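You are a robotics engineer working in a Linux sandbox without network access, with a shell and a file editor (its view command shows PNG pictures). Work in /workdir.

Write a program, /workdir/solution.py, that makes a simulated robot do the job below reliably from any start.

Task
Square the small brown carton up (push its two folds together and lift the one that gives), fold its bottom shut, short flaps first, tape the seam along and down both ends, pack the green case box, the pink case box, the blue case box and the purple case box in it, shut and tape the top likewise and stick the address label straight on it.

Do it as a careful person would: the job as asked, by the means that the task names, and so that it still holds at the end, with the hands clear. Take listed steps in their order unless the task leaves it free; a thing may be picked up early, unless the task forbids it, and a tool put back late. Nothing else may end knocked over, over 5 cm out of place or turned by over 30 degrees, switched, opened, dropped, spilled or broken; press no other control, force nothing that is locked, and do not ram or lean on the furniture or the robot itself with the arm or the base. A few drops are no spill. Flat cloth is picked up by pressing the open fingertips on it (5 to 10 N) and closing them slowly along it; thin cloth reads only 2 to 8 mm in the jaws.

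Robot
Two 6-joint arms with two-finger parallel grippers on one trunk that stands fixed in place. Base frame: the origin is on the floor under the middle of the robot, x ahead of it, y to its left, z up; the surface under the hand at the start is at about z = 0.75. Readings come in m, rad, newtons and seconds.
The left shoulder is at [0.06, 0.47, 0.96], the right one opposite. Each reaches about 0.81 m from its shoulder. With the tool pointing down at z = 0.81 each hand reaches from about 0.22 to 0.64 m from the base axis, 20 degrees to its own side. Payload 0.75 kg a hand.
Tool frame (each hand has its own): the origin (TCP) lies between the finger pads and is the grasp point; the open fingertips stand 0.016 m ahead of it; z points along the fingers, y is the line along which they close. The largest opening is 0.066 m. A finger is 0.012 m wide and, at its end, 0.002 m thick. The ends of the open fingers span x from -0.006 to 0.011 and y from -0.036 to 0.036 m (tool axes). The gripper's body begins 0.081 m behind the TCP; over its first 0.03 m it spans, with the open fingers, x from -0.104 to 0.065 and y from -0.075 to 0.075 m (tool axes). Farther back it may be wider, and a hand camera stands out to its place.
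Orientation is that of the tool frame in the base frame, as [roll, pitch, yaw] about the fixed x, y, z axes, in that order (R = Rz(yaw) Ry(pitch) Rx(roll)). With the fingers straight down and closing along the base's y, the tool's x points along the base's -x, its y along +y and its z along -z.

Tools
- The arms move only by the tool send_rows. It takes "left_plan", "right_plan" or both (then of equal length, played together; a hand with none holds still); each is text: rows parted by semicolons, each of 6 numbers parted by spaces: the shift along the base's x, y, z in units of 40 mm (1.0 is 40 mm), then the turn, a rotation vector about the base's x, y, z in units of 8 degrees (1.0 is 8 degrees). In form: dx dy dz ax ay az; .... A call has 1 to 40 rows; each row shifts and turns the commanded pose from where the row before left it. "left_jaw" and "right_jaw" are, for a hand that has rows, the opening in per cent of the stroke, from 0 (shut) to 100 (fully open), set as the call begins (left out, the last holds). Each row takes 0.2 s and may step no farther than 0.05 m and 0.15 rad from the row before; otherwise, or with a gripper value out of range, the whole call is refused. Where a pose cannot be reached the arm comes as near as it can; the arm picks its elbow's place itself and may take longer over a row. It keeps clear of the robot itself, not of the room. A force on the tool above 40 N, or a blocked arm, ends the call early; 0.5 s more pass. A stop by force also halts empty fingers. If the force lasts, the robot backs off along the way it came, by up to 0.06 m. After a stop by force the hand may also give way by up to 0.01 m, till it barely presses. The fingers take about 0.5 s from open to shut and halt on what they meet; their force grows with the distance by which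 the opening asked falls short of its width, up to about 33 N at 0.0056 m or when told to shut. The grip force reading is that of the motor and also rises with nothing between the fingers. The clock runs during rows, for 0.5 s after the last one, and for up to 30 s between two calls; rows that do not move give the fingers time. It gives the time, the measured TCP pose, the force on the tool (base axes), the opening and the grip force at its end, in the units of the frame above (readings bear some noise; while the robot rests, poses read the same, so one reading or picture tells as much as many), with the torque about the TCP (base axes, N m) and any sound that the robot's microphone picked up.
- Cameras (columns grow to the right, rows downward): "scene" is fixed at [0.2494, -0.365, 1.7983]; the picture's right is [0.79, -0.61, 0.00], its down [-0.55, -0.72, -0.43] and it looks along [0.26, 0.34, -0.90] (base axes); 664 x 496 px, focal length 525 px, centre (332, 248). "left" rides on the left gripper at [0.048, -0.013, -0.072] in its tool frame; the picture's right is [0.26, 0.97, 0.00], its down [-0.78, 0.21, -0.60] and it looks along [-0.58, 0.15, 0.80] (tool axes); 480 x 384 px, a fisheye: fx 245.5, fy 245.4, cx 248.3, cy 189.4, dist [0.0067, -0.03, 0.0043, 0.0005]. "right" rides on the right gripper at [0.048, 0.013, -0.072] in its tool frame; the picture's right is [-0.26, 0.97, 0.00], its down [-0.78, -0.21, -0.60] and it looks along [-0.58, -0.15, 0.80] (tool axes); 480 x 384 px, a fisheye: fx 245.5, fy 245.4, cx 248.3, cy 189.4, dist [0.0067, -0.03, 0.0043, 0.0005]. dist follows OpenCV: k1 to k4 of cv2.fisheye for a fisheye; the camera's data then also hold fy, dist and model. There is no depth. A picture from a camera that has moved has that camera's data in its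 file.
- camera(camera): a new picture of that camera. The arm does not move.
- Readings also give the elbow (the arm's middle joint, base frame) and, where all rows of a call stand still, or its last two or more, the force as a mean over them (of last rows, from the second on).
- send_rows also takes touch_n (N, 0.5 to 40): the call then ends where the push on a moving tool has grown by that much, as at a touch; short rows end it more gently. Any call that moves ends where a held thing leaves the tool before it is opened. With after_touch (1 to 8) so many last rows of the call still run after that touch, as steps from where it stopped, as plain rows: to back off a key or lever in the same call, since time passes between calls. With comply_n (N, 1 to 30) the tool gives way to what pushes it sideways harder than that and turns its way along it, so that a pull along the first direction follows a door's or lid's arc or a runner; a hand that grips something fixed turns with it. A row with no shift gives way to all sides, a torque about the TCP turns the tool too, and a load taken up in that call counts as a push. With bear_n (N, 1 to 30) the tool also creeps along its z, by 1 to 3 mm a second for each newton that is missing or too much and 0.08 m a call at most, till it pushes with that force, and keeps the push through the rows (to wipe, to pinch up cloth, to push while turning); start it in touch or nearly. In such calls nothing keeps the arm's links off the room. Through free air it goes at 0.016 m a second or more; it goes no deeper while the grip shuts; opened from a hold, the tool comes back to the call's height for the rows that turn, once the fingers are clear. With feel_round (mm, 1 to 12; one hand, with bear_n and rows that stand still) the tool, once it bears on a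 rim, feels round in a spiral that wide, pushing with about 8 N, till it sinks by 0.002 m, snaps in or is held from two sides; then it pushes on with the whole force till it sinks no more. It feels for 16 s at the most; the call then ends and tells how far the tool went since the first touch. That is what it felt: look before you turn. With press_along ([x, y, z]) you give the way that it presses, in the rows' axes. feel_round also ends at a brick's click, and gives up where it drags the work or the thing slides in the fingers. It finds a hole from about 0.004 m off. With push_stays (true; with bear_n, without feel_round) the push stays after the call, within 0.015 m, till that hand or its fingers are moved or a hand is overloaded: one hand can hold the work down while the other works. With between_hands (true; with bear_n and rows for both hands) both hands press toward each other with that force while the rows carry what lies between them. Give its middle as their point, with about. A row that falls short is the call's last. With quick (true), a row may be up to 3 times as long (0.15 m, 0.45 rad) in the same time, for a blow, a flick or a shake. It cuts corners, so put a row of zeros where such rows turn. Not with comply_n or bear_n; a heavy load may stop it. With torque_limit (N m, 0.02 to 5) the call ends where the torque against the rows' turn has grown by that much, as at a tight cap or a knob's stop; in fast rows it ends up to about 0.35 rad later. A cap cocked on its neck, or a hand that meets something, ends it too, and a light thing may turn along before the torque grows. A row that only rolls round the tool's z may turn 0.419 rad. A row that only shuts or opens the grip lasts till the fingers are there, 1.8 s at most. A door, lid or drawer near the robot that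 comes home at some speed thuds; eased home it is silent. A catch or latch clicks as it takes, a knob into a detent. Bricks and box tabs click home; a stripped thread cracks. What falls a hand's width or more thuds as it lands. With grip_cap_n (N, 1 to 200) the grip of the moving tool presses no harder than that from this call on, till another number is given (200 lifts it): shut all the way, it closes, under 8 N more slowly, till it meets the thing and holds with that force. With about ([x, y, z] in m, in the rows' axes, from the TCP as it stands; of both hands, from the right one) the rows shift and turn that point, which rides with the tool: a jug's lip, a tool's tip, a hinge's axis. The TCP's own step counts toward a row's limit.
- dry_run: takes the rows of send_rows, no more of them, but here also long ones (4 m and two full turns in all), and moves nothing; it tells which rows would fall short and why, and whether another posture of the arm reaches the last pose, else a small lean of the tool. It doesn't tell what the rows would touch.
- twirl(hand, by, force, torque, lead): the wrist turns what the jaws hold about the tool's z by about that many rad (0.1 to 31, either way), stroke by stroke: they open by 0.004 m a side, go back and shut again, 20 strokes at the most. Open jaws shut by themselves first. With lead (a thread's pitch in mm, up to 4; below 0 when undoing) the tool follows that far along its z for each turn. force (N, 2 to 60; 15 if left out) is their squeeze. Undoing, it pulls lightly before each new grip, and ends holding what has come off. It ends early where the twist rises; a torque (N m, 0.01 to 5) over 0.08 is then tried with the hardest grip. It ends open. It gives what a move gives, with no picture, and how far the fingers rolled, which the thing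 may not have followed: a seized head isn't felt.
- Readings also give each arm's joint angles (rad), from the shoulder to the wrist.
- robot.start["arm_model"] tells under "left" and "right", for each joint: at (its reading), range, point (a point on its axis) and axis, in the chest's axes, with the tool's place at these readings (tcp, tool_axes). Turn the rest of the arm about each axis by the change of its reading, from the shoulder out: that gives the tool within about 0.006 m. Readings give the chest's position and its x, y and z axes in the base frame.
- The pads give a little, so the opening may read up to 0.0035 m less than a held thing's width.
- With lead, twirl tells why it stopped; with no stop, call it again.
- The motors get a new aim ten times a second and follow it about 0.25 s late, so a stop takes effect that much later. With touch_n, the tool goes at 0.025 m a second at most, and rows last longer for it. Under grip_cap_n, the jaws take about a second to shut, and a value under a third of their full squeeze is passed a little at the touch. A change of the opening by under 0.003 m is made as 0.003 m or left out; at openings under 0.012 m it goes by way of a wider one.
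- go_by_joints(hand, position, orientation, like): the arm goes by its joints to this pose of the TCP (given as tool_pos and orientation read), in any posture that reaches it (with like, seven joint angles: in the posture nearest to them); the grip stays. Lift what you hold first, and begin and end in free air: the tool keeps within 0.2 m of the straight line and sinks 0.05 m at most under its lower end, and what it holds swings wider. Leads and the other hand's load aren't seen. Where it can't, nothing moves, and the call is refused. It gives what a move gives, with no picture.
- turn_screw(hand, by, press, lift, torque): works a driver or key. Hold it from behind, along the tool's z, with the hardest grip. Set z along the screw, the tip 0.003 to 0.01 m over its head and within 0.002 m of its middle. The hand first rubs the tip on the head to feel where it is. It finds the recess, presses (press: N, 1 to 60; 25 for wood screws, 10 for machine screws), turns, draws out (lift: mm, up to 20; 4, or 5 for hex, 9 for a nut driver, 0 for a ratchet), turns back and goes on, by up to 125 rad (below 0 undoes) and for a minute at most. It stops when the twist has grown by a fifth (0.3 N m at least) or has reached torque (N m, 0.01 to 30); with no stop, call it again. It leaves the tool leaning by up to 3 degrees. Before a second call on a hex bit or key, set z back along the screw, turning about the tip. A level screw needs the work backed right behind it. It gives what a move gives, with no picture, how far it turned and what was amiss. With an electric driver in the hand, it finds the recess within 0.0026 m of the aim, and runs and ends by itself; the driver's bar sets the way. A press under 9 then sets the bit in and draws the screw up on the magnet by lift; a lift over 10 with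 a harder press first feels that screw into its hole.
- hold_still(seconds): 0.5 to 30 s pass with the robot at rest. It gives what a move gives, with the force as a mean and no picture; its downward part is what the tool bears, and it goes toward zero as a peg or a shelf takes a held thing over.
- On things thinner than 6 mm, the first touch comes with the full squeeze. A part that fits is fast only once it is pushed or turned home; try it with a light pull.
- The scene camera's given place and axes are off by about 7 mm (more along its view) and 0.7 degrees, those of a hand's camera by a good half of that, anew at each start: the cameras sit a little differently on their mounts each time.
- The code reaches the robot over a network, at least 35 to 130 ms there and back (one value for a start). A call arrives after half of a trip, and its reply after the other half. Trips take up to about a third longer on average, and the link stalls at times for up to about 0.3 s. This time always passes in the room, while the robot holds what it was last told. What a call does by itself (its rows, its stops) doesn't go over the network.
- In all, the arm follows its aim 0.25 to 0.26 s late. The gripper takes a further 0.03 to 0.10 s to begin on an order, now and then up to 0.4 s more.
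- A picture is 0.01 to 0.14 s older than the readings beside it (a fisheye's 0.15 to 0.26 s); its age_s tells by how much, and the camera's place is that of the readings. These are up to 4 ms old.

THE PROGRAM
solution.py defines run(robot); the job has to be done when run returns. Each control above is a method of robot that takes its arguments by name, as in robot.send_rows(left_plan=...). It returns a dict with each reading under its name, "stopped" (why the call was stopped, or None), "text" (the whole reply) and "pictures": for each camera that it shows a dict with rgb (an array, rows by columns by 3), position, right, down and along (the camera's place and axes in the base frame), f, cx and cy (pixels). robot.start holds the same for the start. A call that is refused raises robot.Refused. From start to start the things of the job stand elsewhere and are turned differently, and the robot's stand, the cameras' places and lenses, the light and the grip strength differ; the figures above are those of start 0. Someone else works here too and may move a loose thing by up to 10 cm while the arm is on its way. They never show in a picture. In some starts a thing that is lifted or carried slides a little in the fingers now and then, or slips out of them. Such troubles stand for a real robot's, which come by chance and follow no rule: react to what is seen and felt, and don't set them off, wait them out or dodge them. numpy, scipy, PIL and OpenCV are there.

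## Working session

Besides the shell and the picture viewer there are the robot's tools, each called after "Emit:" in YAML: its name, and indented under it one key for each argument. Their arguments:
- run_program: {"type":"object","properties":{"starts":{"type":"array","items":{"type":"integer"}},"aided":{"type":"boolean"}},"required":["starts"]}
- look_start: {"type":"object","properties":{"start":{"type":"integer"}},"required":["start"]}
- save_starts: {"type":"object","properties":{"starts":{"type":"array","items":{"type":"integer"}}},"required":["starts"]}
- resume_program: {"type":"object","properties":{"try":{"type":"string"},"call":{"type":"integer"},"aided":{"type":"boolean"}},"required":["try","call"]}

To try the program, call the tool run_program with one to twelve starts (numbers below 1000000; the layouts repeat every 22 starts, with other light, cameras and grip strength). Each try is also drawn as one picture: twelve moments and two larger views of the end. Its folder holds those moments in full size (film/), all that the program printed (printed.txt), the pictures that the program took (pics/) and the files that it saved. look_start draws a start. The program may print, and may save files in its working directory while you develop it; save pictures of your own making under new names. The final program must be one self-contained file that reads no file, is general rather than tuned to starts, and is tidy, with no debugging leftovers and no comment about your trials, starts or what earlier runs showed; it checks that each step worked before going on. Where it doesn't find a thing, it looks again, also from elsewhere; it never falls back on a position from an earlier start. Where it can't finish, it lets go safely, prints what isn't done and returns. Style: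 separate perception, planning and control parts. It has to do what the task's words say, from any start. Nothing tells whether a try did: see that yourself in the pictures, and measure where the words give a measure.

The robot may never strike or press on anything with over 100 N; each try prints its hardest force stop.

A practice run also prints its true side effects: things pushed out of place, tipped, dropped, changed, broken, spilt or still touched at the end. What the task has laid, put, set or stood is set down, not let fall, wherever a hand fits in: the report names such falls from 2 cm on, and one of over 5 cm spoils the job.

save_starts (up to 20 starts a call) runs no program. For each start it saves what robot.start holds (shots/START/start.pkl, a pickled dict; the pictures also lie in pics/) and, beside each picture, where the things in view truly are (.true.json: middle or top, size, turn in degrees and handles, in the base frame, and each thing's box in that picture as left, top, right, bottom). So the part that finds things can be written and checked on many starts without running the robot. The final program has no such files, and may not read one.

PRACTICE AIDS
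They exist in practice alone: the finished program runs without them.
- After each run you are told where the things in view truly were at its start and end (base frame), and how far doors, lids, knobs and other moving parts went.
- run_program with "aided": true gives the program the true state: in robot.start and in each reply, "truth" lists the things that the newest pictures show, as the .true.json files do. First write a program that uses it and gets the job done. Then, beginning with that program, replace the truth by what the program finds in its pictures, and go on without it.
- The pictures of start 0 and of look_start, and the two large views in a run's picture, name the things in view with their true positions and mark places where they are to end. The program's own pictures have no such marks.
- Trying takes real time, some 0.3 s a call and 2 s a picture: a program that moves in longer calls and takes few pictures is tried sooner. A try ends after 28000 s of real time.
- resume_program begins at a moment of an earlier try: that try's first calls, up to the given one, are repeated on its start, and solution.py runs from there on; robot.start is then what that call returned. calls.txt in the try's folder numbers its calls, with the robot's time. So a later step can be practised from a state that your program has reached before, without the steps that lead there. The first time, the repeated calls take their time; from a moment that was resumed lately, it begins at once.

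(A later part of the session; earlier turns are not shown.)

View /workdir/view/a.png

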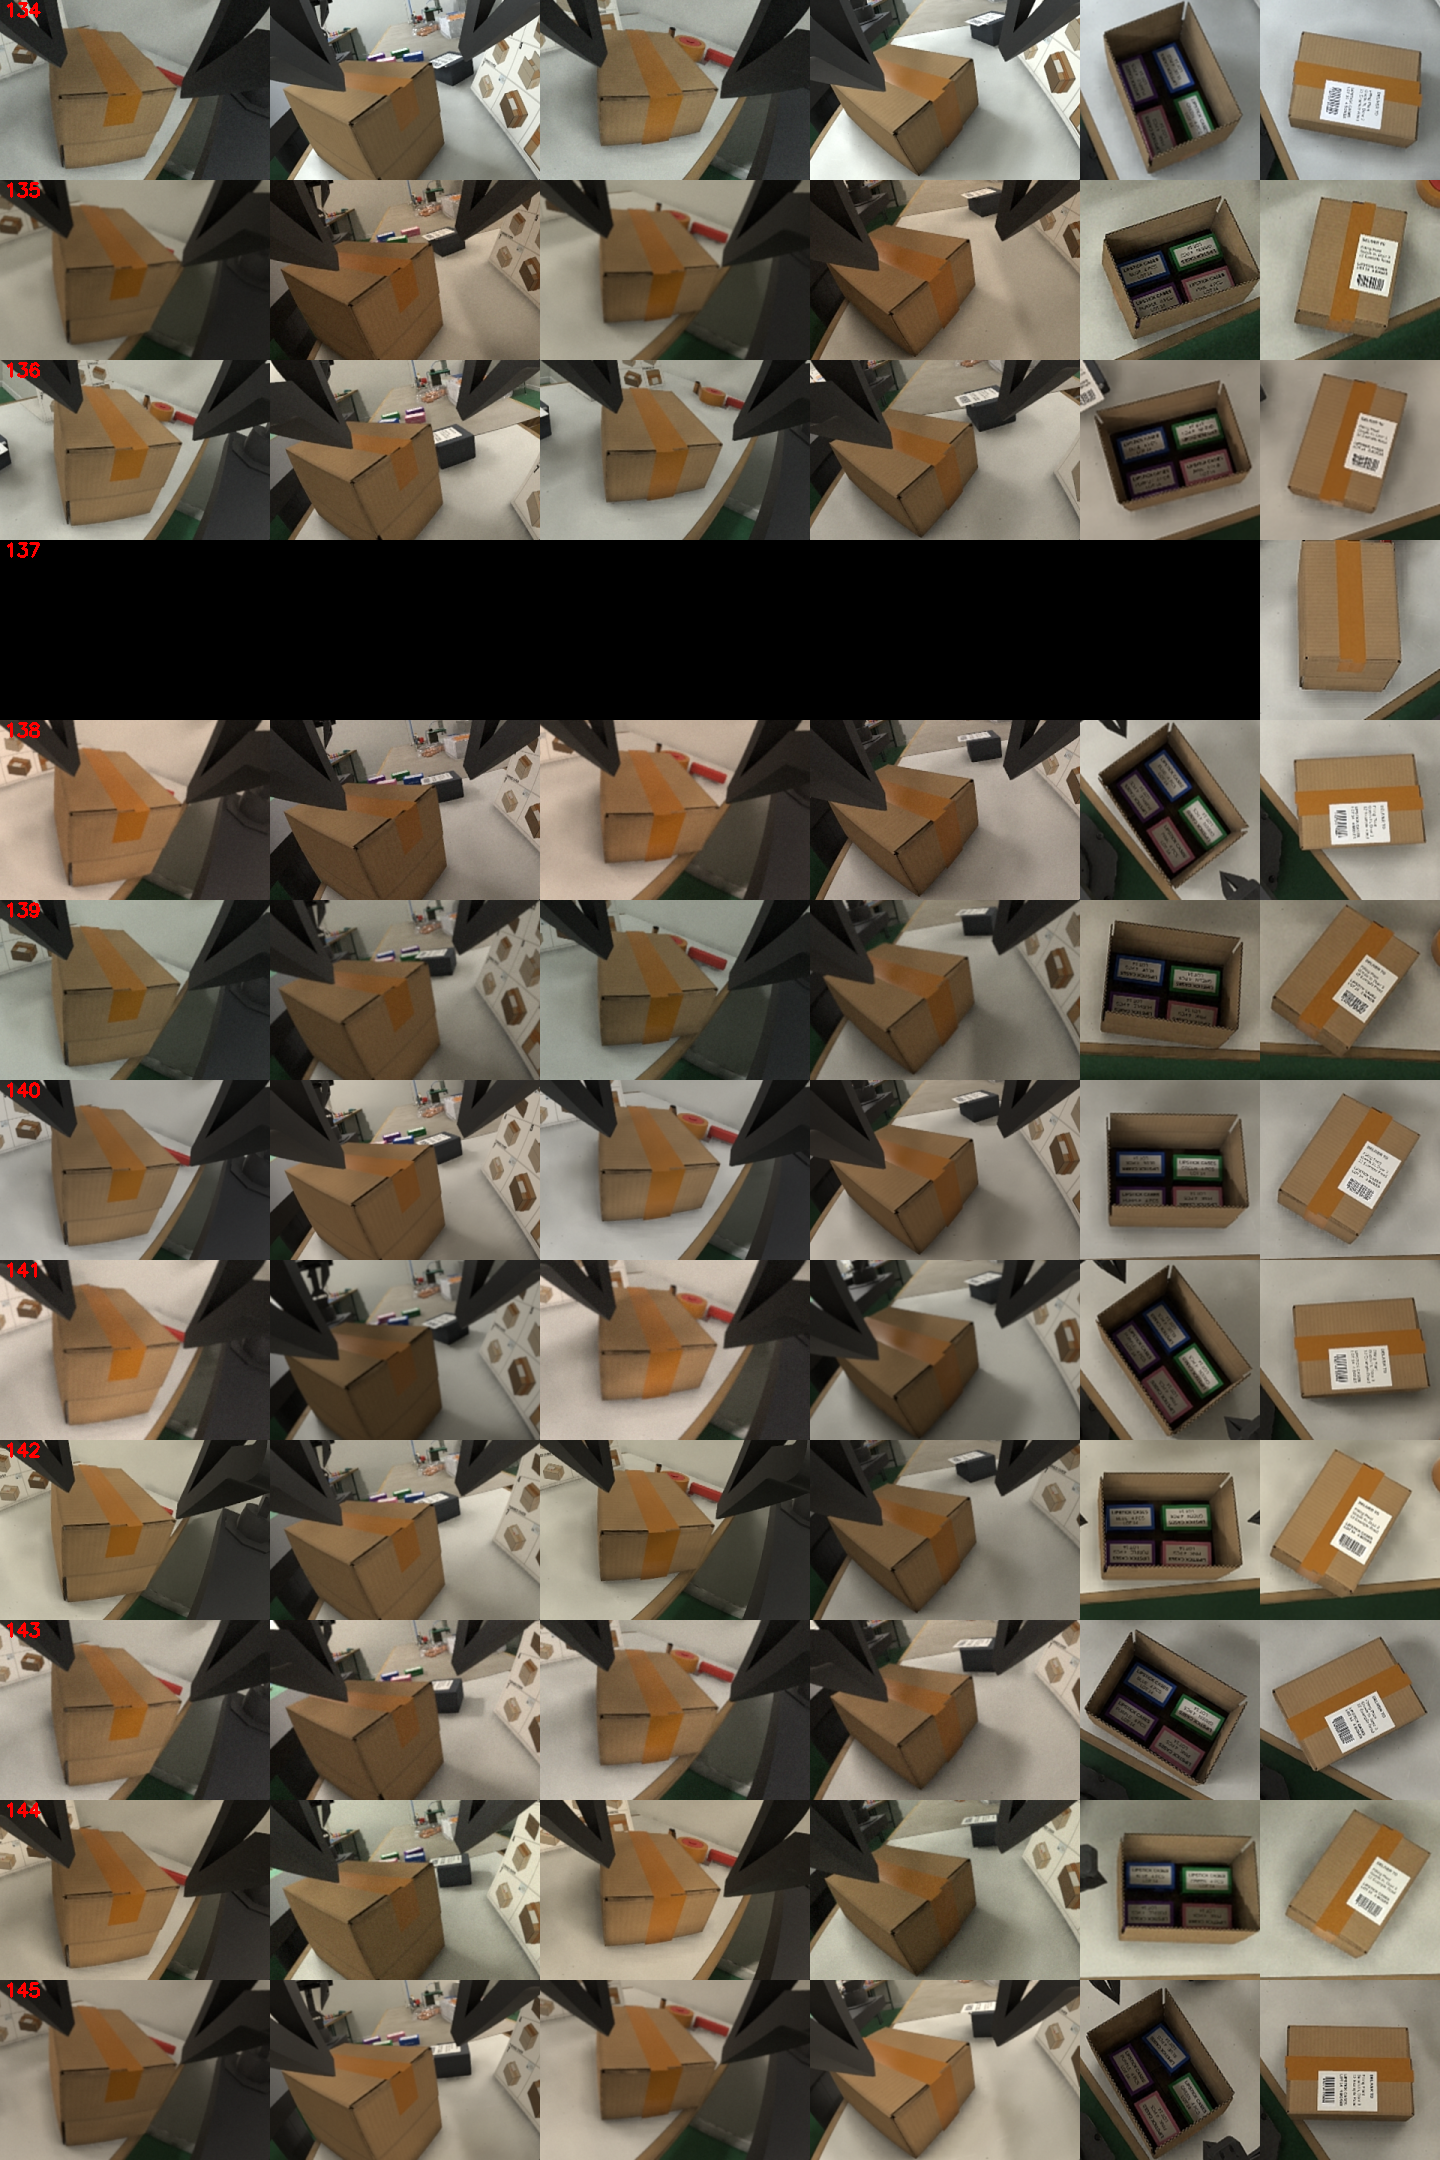

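View /workdir/runs/152_start137/film.png

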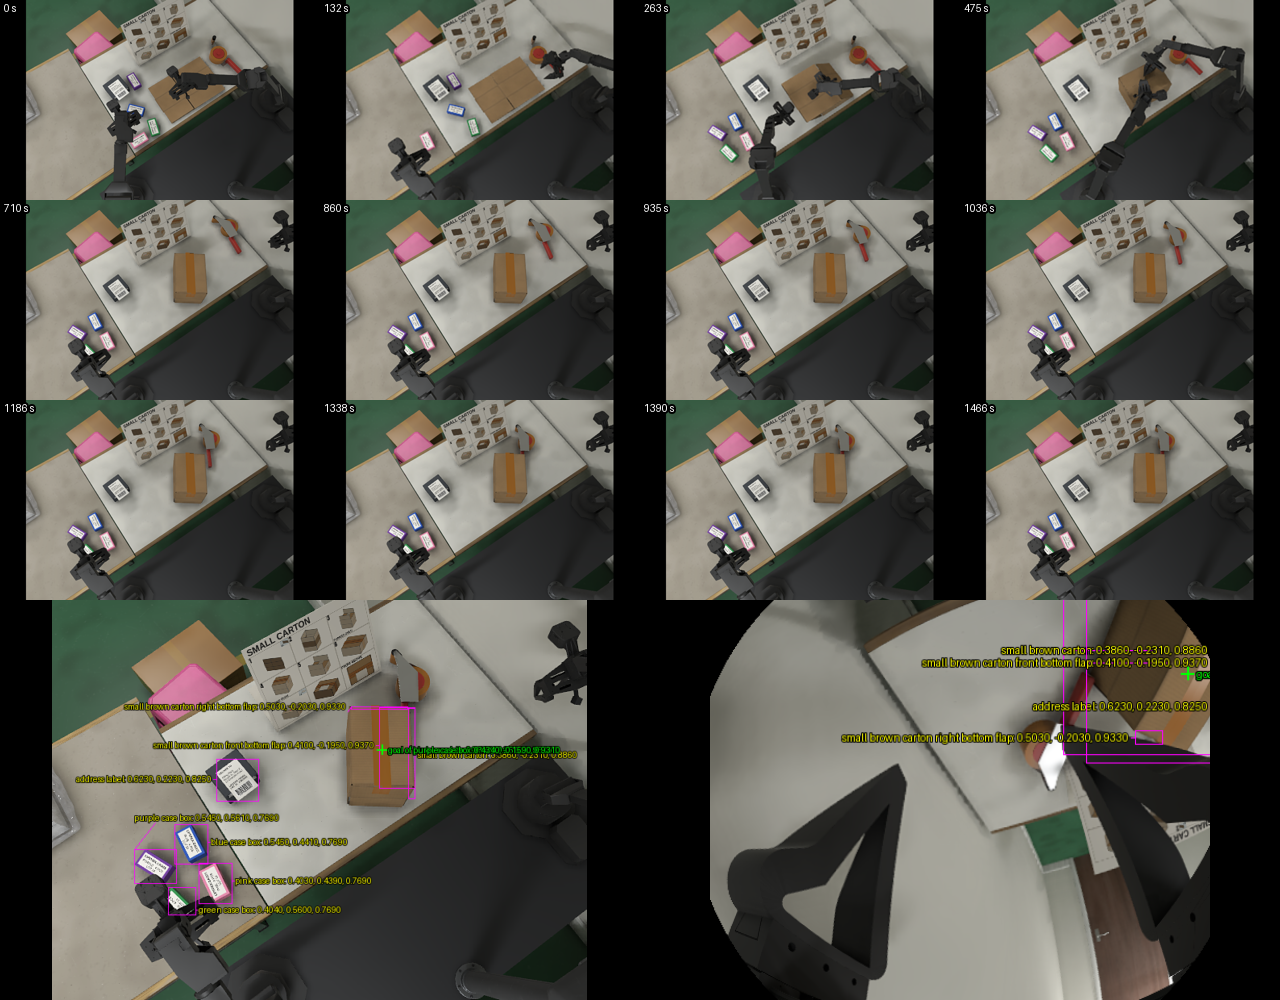

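```bash
cd /workdir && cat final/j_taping.py
```

```text
# ======================================================================================
# The steps: taping
# ======================================================================================

GUN_WEIGHT = 3.5
SETTLED_TILT = 52
ROLLER = 0.0115
WALL = END + ROLLER
DEPTH = 0.044
LEAST_DEPTHS = (0.052, 0.052, 0.032)
LOW_ROLLER = 0.837
NOD = 0.0027
MOST_REGRIPS = 3
SIGHTED_DOUBT = (0.002, 0.001, 0.002, 1, 3, 1)


def gun_grip(tilt):
    """The tool's pose in the gun's frame: deep and from behind, so that the handle's tail bears on the hand."""
    axes = frame([sin(tilt), 0, -cos(tilt)], -Y)
    return np.array([-0.19, GUN_HANDLE[1], 0]) + axes[:, 2] * 0.0106, axes


class Taping(Skill):
    """Works the tape gun with the right hand."""

    def __init__(self, body, scout):
        super().__init__(body, scout)
        self.gun_place = self.gripped_at = None
        self.line = self.steer = 0.0
        self.loose, self.regrips = False, 0
        self.taped, self.sealed, self.rejected = set(), set(), collections.Counter()

    def _gun_at(self, along, height, slope, aside=0.0):
        """The tool's pose with the roller so far from the middle of the top, and the handle raised by `slope`."""
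        carton = self.carton
        forward = -carton.along * cos(slope) - Z * sin(slope)
        axes = np.column_stack([forward, np.cross(carton.near, forward), carton.near])
        return self.holding('right', (carton.at(along, aside, TOP + height), axes))

    def _ready(self):
        return self._gun_at(-END - 0.07, 0.03, 68)

    def _at_gun(self, tilt, skew):
        """The tool's poses over the lying gun's handle and on it."""
        place, axes = compose(rigid_pose(self.world['gun']), gun_grip(tilt))
        return [(place + Z * height, rz(skew) @ axes) for height in (0.055, 0.025, 0)]

    def _lies_at(self, place, within, turned):
        return norm(self.world['gun'][:2] - place[:2]) < within and abs(wrap(self.world['gun'][3] - place[3])) < turned

    @staticmethod
    def _raised(q):
        """The arm swung up from the shoulder: near the gun's place the wrist is too straight for a plain lift."""
        return q - np.radians([0, 19, 0, 0, 0, 0])

    def take_gun(self):
        """Takes the gun up. Unless it has been dropped there, the place where it lies is the one to go back to."""
        body, arm = self.body, self.arms['right']
        skews = (0, -3, 3, -6, 6) + (-12, 12) * ('gun' in self.world.fallen)
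        options = [(abs(tilt - 41) / 10 + abs(skew) / 6, tilt, skew) for tilt in (33, 37, 41, 43) for skew in skews]
        before = self.world['gun']
        grip = body.approach('right', self._at_gun, options, 0.05, -0.005, without=['gun'])
        if not self.still_there('gun', before, 'right', 'scene'):
            return
        above, near, on = self._at_gun(*grip)
        body.move(0.03, right=near)
        body.settle('right', within=0.002, tries=2)
        if not (self.still_there('gun', self.world['gun'], 'right', 'scene', leave=('right', above))
                and self.reach_in('right', on, above)):
            return
        body.move(jaws={'right': 0}, grip=200, rest=1.0)
        if not 0.016 < arm.gap < 0.027:
            raise Trouble('the tape gun was not gripped')
        if 'gun' not in self.world.fallen:
            self.gun_place, self.gripped_at = self.world['gun'], arm.goal
        arm.load = Load('gun', inverse(gun_grip(SETTLED_TILT)), GUN, GUN_BALLS, GUN_WEIGHT,
                        self._raised(self.gripped_at))
        self.world.forget('gun')
        self.scout.lying.discard('gun')
        body.move(0.04, right=self._raised(arm.goal), rest=2)
        self._check_gun()

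    def _check_gun(self):
        """Tells whether the hand's camera shows how the gun lies. If it has slid, it has to be taken anew."""
        arm, seen = self.arms['right'], self.check_load('right')
        gun = GUN.placed(*compose(arm.pose, arm.load.pose))
        if self.regrips < MOST_REGRIPS and filled(self.scout.view, gun) < 0.88:
            self.loose, self.regrips = True, self.regrips + 1
            raise Trouble('the tape gun has slid in the fingers')
        return seen

    def _hold_flaps(self):
        """The left fingertips press both long flaps shut near the left end."""
        body = self.body

        def make(height, pitch, force=0):
            return (*with_tip(self.carton.at(0.088, 0, TOP + height), pointing(-self.carton.along, pitch)), -Z * force)

        body.approach('left', lambda: [make(0.075, 38), make(0, 26)], [(0,)], WIDE, without=['carton'])
        self.confirm()
        body.move(left=make(0.055, 38))
        body.settle('left')
        body.move(0.03, left=[make(0.035, 36, 3), make(0.015, 32, 8), make(0.004, 26, 20)])
        self.world.expect('carton', self.carton.but(upper=90).numbers, FOLDED_DOUBT)
        self.scout.sees('carton', carton_doubt(place=0.004, yaw=2, long=3), 'scene')

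    def _hold_side(self):
        """The left fingertips press the carton down at its far side, clear of the gun."""
        def make(yaw, pitch, height=0.03, force=0):
            carton = self.carton
            axes = pointing(rz(yaw) @ carton.near, pitch)
            return [(*with_tip(carton.at(-0.01, -0.058, TOP + height), axes), -Z * force)]

        options = [(abs(yaw) / 30 + abs(pitch - 30) / 20, yaw, pitch)
                   for yaw in (0, 15, 30, 45) for pitch in (25, 32, 40)]
        chosen = self.body.approach('left', make, options, 0)
        self.body.move(left=make(*chosen, 0.012))
        self.body.settle('left')
        self.body.move(0.03, left=make(*chosen, 0.004, 18))

    def _lift_left(self):
        arm = self.arms['left']
        self.body.move(0.04, left=[(*arm.wanted, np.zeros(3)), shifted(arm.wanted, Z * 0.055)])

    def _aim(self, camera):
        """Takes up where the gun is: the right camera shows how it lies in the fingers, and the other one
        where that puts the roller against the carton."""
        seen = self._check_gun()
        if not self.check_load('right', camera, SIGHTED_DOUBT if seen else HELD_DOUBT, self.carton.shape) and not seen:
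            raise Trouble('the tape gun is not to be seen in the hand')

    def _roll(self, *steps, speed=0.025):
        """Each step: the roller's place along and over the top, the handle's slope, and the push inward and down.
        The gun nods in the fingers under the push. After each step the roller is steered back to its line.
        Gives the sounds: tape rips as it pays out and snaps as it parts."""
        carton, arm = self.carton, self.arms['right']
        self.body.listen()
        for a, height, slope, inward, down in steps:
            push, across = carton.along * inward - Z * down, carton.along * sin(slope) - Z * cos(slope)
            pose = shifted(self._gun_at(a, height, slope, self.line + self.steer), across * NOD * (push @ across))
            self.body.move(speed, 20, right=(*pose, push))
            off = (compose(arm.pose, arm.load.pose)[0] - carton.middle) @ carton.near - self.line
            self.steer = np.clip(self.steer - 0.6 * off, -0.015, 0.015)
        return self.body.listen()

    def _up_first_wall(self):
        """Starts the strip halfway down the right end wall; where it does not take, tries again a little aside."""
        body = self.body
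        for self.line in (0, 0.007, -0.007):
            body.travel('right', nearest('right', self._ready(), np.zeros(6)))
            self._aim('left')
            body.move(right=[self._gun_at(-WALL - 0.04, -DEPTH, 80),
                             self._gun_at(-WALL - 0.012, -DEPTH, 84, self.line)])
            body.settle('right')
            self.steer = 0.0
            self._roll((-WALL, -DEPTH, 84, 2.5, 0), (-WALL, -DEPTH, 84, 5, 0))
            if 'rip' in self._roll((-WALL, -0.03, 83, 5, 0), (-WALL, -0.015, 80, 5, 0), (-WALL, -0.003, 77, 4.5, 0)):
                return
            self._roll((-WALL - 0.015, -0.005, 77, 0, 0), (-WALL - 0.05, 0.02, 70, 0, 0))
        raise Trouble('the tape does not take')

    def _along_seam(self):
        """Tells whether the tape ran all the way. Once it holds the flaps, the left hand moves out of its way."""
        heard = [self._roll((-WALL, 0.005, 74, 4, 0), (-WALL + 0.004, 0.02, 68, 2.5, 0), (-END + 0.008, 0.02, 64, 1, 0),
                            (-END + 0.012, ROLLER, 62, 1, 7), (-0.085, ROLLER, 60, 1, 7), (-0.055, ROLLER, 58, 1, 7),
                            speed=0.04)]
        self._lift_left()
        self.body.move(left=shifted(self.arms['left'].wanted, -self.carton.near * 0.14 + self.carton.along * 0.02))
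        self._hold_side()
        heard += [self._roll((a, ROLLER, slope, 1, 7), speed=0.05)
                  for a, slope in ((-0.02, 54), (0.03, 46), (0.08, 36), (0.112, 26))]
        return all('rip' in sounds and 'snap' not in sounds for sounds in heard)

    def _down_second_wall(self):
        """Swings wide of the edge, where the roller would catch between the flaps, and rolls down the wall. Where the
        tape is not heard to run all the way down, aims anew and presses harder. Tells whether it ran at all."""
        def down(height, gap, push):
            """The handle rises as far as it must to keep the hand over the robot's base."""
            too_low = max(0, LOW_ROLLER - self.carton.middle[2] - TOP - height)
            return WALL + gap, height, 10 + 220 * too_low, -push, push / 5

        self._roll((WALL - 0.005, ROLLER, 20, 0, 5), (WALL + 0.012, 0.012, 15, 0, 1), (WALL + 0.022, 0, 12, 0, 0))
        heard = ''
        for line, push in ((0, 8), (0, 14), (0.005, 19)):
            heard += self._roll(down(-0.014, 0.022, 0))
            self._aim('scene')
            self.line, self.steer = line, 0.0
            heard += self._roll(down(-0.020, 0.016, 0))
            self.body.settle('right', within=0.002, tries=2)
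            upper = self._roll(down(-0.020, 0.008, 0), down(-0.020, 0, 3), down(-0.020, 0, push), down(-0.030, 0, push))
            lower = self._roll(down(-0.040, 0, push), down(-0.050, 0, push))
            if 'rip' not in lower:
                lower += self._roll(down(-0.057, 0, push))
            heard += upper + lower + self._roll(down(-0.050, 0.012, 0))
            if 'rip' in lower or upper.count('rip') > 1:
                return True
            if 'snap' in heard:
                return False
        return 'rip' in heard

    def tape(self, end):
        """Rolls the tape up the right end wall, along the seam and down the left end wall, and pulls it off."""
        self.scout.park('right')
        self._hold_flaps()
        self._up_first_wall()
        whole = [self._along_seam(), self._down_second_wall()]
        self._roll((WALL + 0.06, -0.02, 25, 0, 0), (WALL + 0.115, 0.04, 36, 0, 0), speed=0.05)
        self._lift_left()
        self.scout.park('left')
        if all(whole):
            self.taped.add(end)

    def put_gun(self):
        """Lays the gun down where it was taken from."""
        body, arm = self.body, self.arms['right']
        self.scout.park('right')
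        self.check_load('right')
        fingers = inverse(arm.load.pose)[0]
        down = shifted(fk('right', self.gripped_at),
                       rigid_pose(self.gun_place)[1] @ (fingers - gun_grip(SETTLED_TILT)[0]))
        body.move(0.04, right=nearest('right', shifted(down, Z * 0.022), self.gripped_at))
        body.settle('right', within=0.003, tries=1)
        for height in (0.015, 0.008, 0.001):
            if arm.lag[2] < 0.005:
                body.move(0.03, right=shifted(down, Z * height))
        down = shifted(arm.wanted, Z * max(0, arm.lag[2] - 0.003))
        arm.load, self.loose = None, False
        self.scout.lying.add('gun')
        self.world.expect('gun', self.gun_place, LYING_DOUBT)
        body.move(0.02, right=down, rest=0.4)
        body.move(jaws={'right': 0.05}, rest=0.8)
        body.move(right=shifted(down, Z * 0.025))
        body.move(right=(arm.goal + self._raised(arm.goal)) / 2)
        self.scout.park('right')
        self.scout.locate('gun', 2 * LYING_DOUBT)
        (self.world.fallen.discard if self._lies_at(self.gun_place, 0.03, 18) else self.world.fallen.add)('gun')

    def _measure(self, hand):
        """Looks at that hand's end of the carton, from one side after another. Gives how far the tape reaches down
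        there and how much of the seam it is seen to cover."""
        face = END_FLAP[hand]
        for roll, swing in itertools.product((0, 30, -30), (30, 15, 45)):
            spot = self.carton.hinges[face]
            if self.scout.look_from(hand, *spot[:2], 0.25, heading(self.carton.out[face]) - swing, 36, roll, spot[2]):
                depth = tape_on(self.scout.view, self.carton, face)
                if depth is not None:
                    return depth, tape_on(self.scout.view, self.carton, 'top') or 0
        raise Trouble('the tape is not to be seen')

    def inspect(self, end):
        """Looks the strip over; where it falls short, another is laid. After two such, shorter ends will do."""
        self.scout.locate('carton', self.doubt)
        from_above = tape_on(self.scout.view, self.carton, 'top') or 0
        depths, shares = zip(*[self._measure(hand) for hand in HANDS])
        self.scout.park(*HANDS)
        if min(depths) >= LEAST_DEPTHS[min(self.rejected[end], 2)] and max(from_above, *shares) > 0.9:
            self.sealed.add(end)
        else:
            self.taped.discard(end)
            self.rejected[end] += 1
```

```bash
cd /workdir && cat final/f_looking.py; cat tools/pc.py; ls runs/152_start137/pics | grep png | awk -F_ '{print $1 substr($2,1,1)}' | tr '\n' ' ' | cut -c1-1800
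```

```text
# ======================================================================================
# Looking about
# ======================================================================================

PARKED = {'left': np.array([-0.05, -0.6, 1.8, 0, 1.7, 0]), 'right': np.array([-0.15, -0.6, 1.8, 0, 1.7, 0])}
# Views over the table: x and y of the spot looked at, then the camera's distance, bearing, elevation and roll.
ROUND = {'left': [(0.46, 0.22, 0.40, 150, 70, 0), (0.60, 0.10, 0.42, 160, 48, 25), (0.42, -0.04, 0.40, 95, 48, -30),
                  (0.42, 0.14, 0.36, 70, 66, -35), (0.46, 0.06, 0.38, 175, 58, 45)],
         'right': [(0.50, -0.48, 0.42, 180, 68, 0), (0.60, -0.16, 0.42, 200, 48, -25), (0.42, -0.04, 0.40, 265, 48, 30),
                   (0.44, -0.24, 0.36, 290, 66, 35), (0.48, -0.40, 0.38, 160, 58, -45)]}
OVER_THE_SIDE = (0.44, 0.52, 0.36, 180, 72, 0)
LYING_DOUBT = np.array([0.004, 0.004, 0, 3, 0, 0])


class Scout:
    """Takes the pictures that keep the estimate up to date. `lying` names the things that lie on the table."""

    def __init__(self, body):
        self.body, self.world, self.lying, self.view = body, body.world, set(BUILD), None
        self.surveyed = False

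    def look(self, camera, sought=None):
        """Takes in a picture, looks in it for things that aren't where they were, and gives the verdicts."""
        self.view = self.body.view(camera)
        verdict = self.world.learn(self.view)
        lost = [name for name in sorted(self.lying)
                if name not in self.world or (verdict[name] is False and (camera == 'scene' or name == sought))]
        trusted = camera == 'scene' or self.surveyed or any(verdict.values())
        if trusted and sum(self.world.find(self.view, name) for name in lost):
            verdict = self.world.learn(self.view)
        if verdict.get('gun') and not self.surveyed:
            self.world.wall = self.world['gun'][1] - WALL_BEYOND_GUN
        return verdict

    def park(self, *hands):
        for arm in (self.body.arms[hand] for hand in hands):
            rest = PARKED[arm.hand] if arm.load is None else arm.load.rest
            if rest is not None and np.abs(arm.goal - rest).max() > 0.01:
                self.body.travel(arm.hand, rest)

    def look_from(self, hand, x, y, distance, bearing, elevation, roll, height=TABLE, sought=None):
        def make(more, steeper):
            return [looking(hand, np.array([x, y, height]), distance + more, bearing, elevation + steeper, roll)]

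        options = [(10 * more + 0.02 * abs(steeper), more, steeper)
                   for more in (0, 0.04, 0.09) for steeper in (0, -10, 10)]
        try:
            self.body.approach(hand, make, options, WIDE, least=0.03)
        except NoRoom:
            return {}
        self.body.move(rest=0.4, jaws={hand: WIDE})
        return self.look(hand, sought)

    def survey(self):
        """Finds all things, and learns from them how the cameras and the joints are off."""
        self.park(*HANDS)
        self.look('scene')
        for _ in range(2):
            for hand in HANDS:
                for spot in ROUND[hand]:
                    self.look_from(hand, *spot)
                self.park(hand)
            self.look('scene')
            missing = [name for name in BUILD if name not in self.world]
            if not missing and max(self.world.unsure(hand) for hand in HANDS) < 1.0:
                break
        if missing:
            raise Trouble('not found: ' + ', '.join(missing))
        self.surveyed = True

    def sees(self, name, doubt, *cameras):
        """Doubts a thing's numbers anew and tells whether any of the cameras finds it there."""
        self.world.expect(name, self.world[name], doubt)
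        return any([self.look(camera, name).get(name) for camera in cameras])

    def locate(self, name, doubt=LYING_DOUBT):
        """Makes sure where a thing is: from above, then with free hands out of the way, then with their cameras."""
        if self.sees(name, doubt, 'scene'):
            return
        self.park(*HANDS)
        if self.sees(name, 2.5 * np.array(doubt), 'scene'):
            return
        self.search(name)

    def search(self, name):
        """Looks all over the table for a thing: from above, and then with the free hands' cameras."""
        if name != 'carton':
            self.world.forget(name)
            if self.look('scene').get(name):
                return
        for hand in [hand for hand in HANDS if self.body.arms[hand].load is None]:
            spots = [OVER_THE_SIDE] * (hand == 'left' and name in COLOURS) + ROUND[hand]
            seen = any(self.look_from(hand, *spot, sought=name).get(name) for spot in spots)
            self.park(hand)
            if seen and self.look('scene').get(name) is not False:
                return
        raise Trouble(f'not found: {name}')

    def _from_sides(self):
        """Has each free hand look at the carton from its own side. Gives the views."""
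        views = []
        for hand in [hand for hand in HANDS if self.body.arms[hand].load is None]:
            x, y, height = Carton(self.world['carton']).middle
            if self.look_from(hand, x, y, 0.34, 118 * SIDE[hand], 38, 0, height + 0.03):
                views.append(self.view)
        return views

    def examine(self, doubt):
        """Finds the carton from above, and then looks at it from the sides. Gives the views."""
        self.locate('carton', np.maximum(doubt, carton_doubt(place=0.025, yaw=6)))
        return [self.view] + self._from_sides()

    def rule_out_mishap(self, expected, views=None):
        """Makes sure that those views, or else one from above, show the carton in about the expected state."""
        views, spread = (views, 0.01) if views else ([self.body.view('scene')], 0.015)
        best, fitted = self.world.recognise(views, expected.after_mishap(), spread)
        if np.abs(fitted[best].numbers - expected.numbers).max() > (14 if best else 25):
            raise Trouble('the carton has not come out as it should')

    def verify(self, expected, doubt):
        """Takes the hands off the carton and makes sure from above that it is in the expected state, and where."""
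        self.world.expect('carton', expected.numbers, doubt)
        self.park(*HANDS)
        self.rule_out_mishap(expected)
        self.locate('carton', doubt)

    def take_stock(self):
        """After trouble: finds out where the carton is and in what state."""
        self.park(*HANDS)
        world, doubt = self.world, carton_doubt(place=0.008, yaw=3)
        last, views = Carton(world['carton']), [self.body.view('scene')]
        states = last.after_mishap()
        for at in patches(views[0], 'card', last.middle[2], 0.20, 1):
            if norm(at - last.middle) > 0.06:
                states += [state.but(place=at[:2]) for state in states]
        best, fitted = world.recognise(views, states, 0.04)
        world.expect('carton', fitted[best].numbers, doubt)
        states = [state.but(place=found.middle[:2], yaw=found.yaw) for state, found in zip(states, fitted)]
        best, fitted = world.recognise(views + self._from_sides(), states, 0.01)
        world.expect('carton', fitted[best].numbers, doubt)
        self.park(*HANDS)
        self.look('scene')

"""pc.py RUN cols scale call... : pictures nearest to those call numbers -> view/a.png"""
import sys,glob,os,cv2,numpy as np
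d=glob.glob('/workdir/runs/%s*'%sys.argv[1])[0]; cols=int(sys.argv[2]); sc=float(sys.argv[3])
cam=[int(l.split()[0]) for l in open(d+'/calls.txt') if l.split()[0].isdigit() and 'camera' in l]
pics=sorted([f for f in glob.glob(d+'/pics/*.png') if not os.path.basename(f).startswith('000')],key=lambda f:int(os.path.basename(f).split('_')[0]))
cam=cam[-len(pics):]; ims=[]
for n in sys.argv[4:]:
    k=int(np.argmin(np.abs(np.array(cam)-int(n)))); im=cv2.resize(cv2.imread(pics[k]),None,fx=sc,fy=sc,interpolation=cv2.INTER_AREA if sc<1 else cv2.INTER_CUBIC); cv2.putText(im,str(cam[k]),(4,14),0,.5,(0,0,255),1); ims.append(im)
h=max(i.shape[0] for i in ims); w=max(i.shape[1] for i in ims); ims=[np.pad(i,((0,h-i.shape[0]),(0,w-i.shape[1]),(0,0))) for i in ims]
ims+=[ims[0]*0]*(-len(ims)%cols); cv2.imwrite('/workdir/view/a.png',np.vstack([np.hstack(ims[i:i+cols]) for i in range(0,len(ims),cols)]))
000l 000r 000s 006s 010l 013l 017l 020l 024l 029r 033r 036r 040r 044r 046s 049l 050s 052l 064s 068l 069s 071l 084s 088l 091r 095s 098l 099s 104l 116s 118l 119s 122l 133s 136l 137s 139l 149s 155l 156r 157s 179s 180s 182r 183s 193s 194s 195s 198l 201r 204s 216s 219l 222r 225s 241s 244l 247r 250s 260s 263l 266r 267s 270l 273r 280s 291s 294l 297r 299r 300s 303r 304s 309r 311s 317s 321r 323l 354r 356s 381s 384l 387r 390s 391s 394l 397l 400l 403l 406l 410r 413r 416r 419r 423r 427s 430l 433r 436s 437s 440l 443l 446l 449l 452l 456r 459r 462r 465r 468r 473s 476l 479r 482s 483s 486l 489l 492l 495l 498l 502r 505r 508r 511r 514r 519s 522l 525r 528s 529s 532l 535l 538l 541l 544l 548r 551r 554r 557r 560r 565s 568l 571r 574s 575s 578l 581l 584l 587l 590l 594r 597r 600r 603r 606r 610s 613l 616r 619s 620s 623l 626l 629l 632l 635l 639r 642r 645r 648r 651r 655s 658l 661r 664s 665s 668l 671l 674l 677l 680l 684r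 687r 690r 693r 696r 700s 703l 706r 709s 710s 713l 716l 719l 722l 725l 729r 732r 735r 738r 741r 745s 748l 751r 754s 755s 758l 761l 764l 767l 770l 774r 777r 780r 783r 786r 790s 793l 796r 799s 800s 803l 806l 809l 812l 815l 819r 822r 825r 828r 831r 
```

```bash
cd /workdir && sed -n '362,385p' runs/152_start137/calls.txt | tr '\n' ';'; python3 - <<'E'
import cv2,numpy as np,glob
d='/workdir/runs/152_start137/pics/'
ims=[]
for n in ('309_right','354_right','410_right','413_right','416_right','423_right'):
    ims.append(cv2.imread(d+n+'.png'))
r1=np.hstack(ims[:3]); r2=np.hstack(ims[3:])
sc=[cv2.resize(cv2.imread(d+n+'_scene.png')[0:230,380:664],(480,384),interpolation=cv2.INTER_CUBIC) for n in ('280','381','427')]
cv2.imwrite('/workdir/view/a.png',np.vstack([r1,r2,np.hstack(sc)]))
E
```

```text
362 742.8 s send_rows;363 743.8 s send_rows;364 743.9 s camera;365 746.4 s send_rows;366 747.5 s send_rows;367 747.6 s camera;368 749.9 s send_rows;369 750.9 s send_rows;370 751.0 s camera;371 754.4 s send_rows;372 755.4 s send_rows;373 755.5 s camera;374 759.9 s send_rows;375 761.9 s send_rows;376 762.9 s send_rows;377 763.0 s camera;378 766.1 s send_rows;379 767.1 s send_rows;380 767.2 s camera;381 769.7 s send_rows;382 770.7 s send_rows;383 770.8 s camera;384 773.6 s send_rows;385 774.7 s send_rows;
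```

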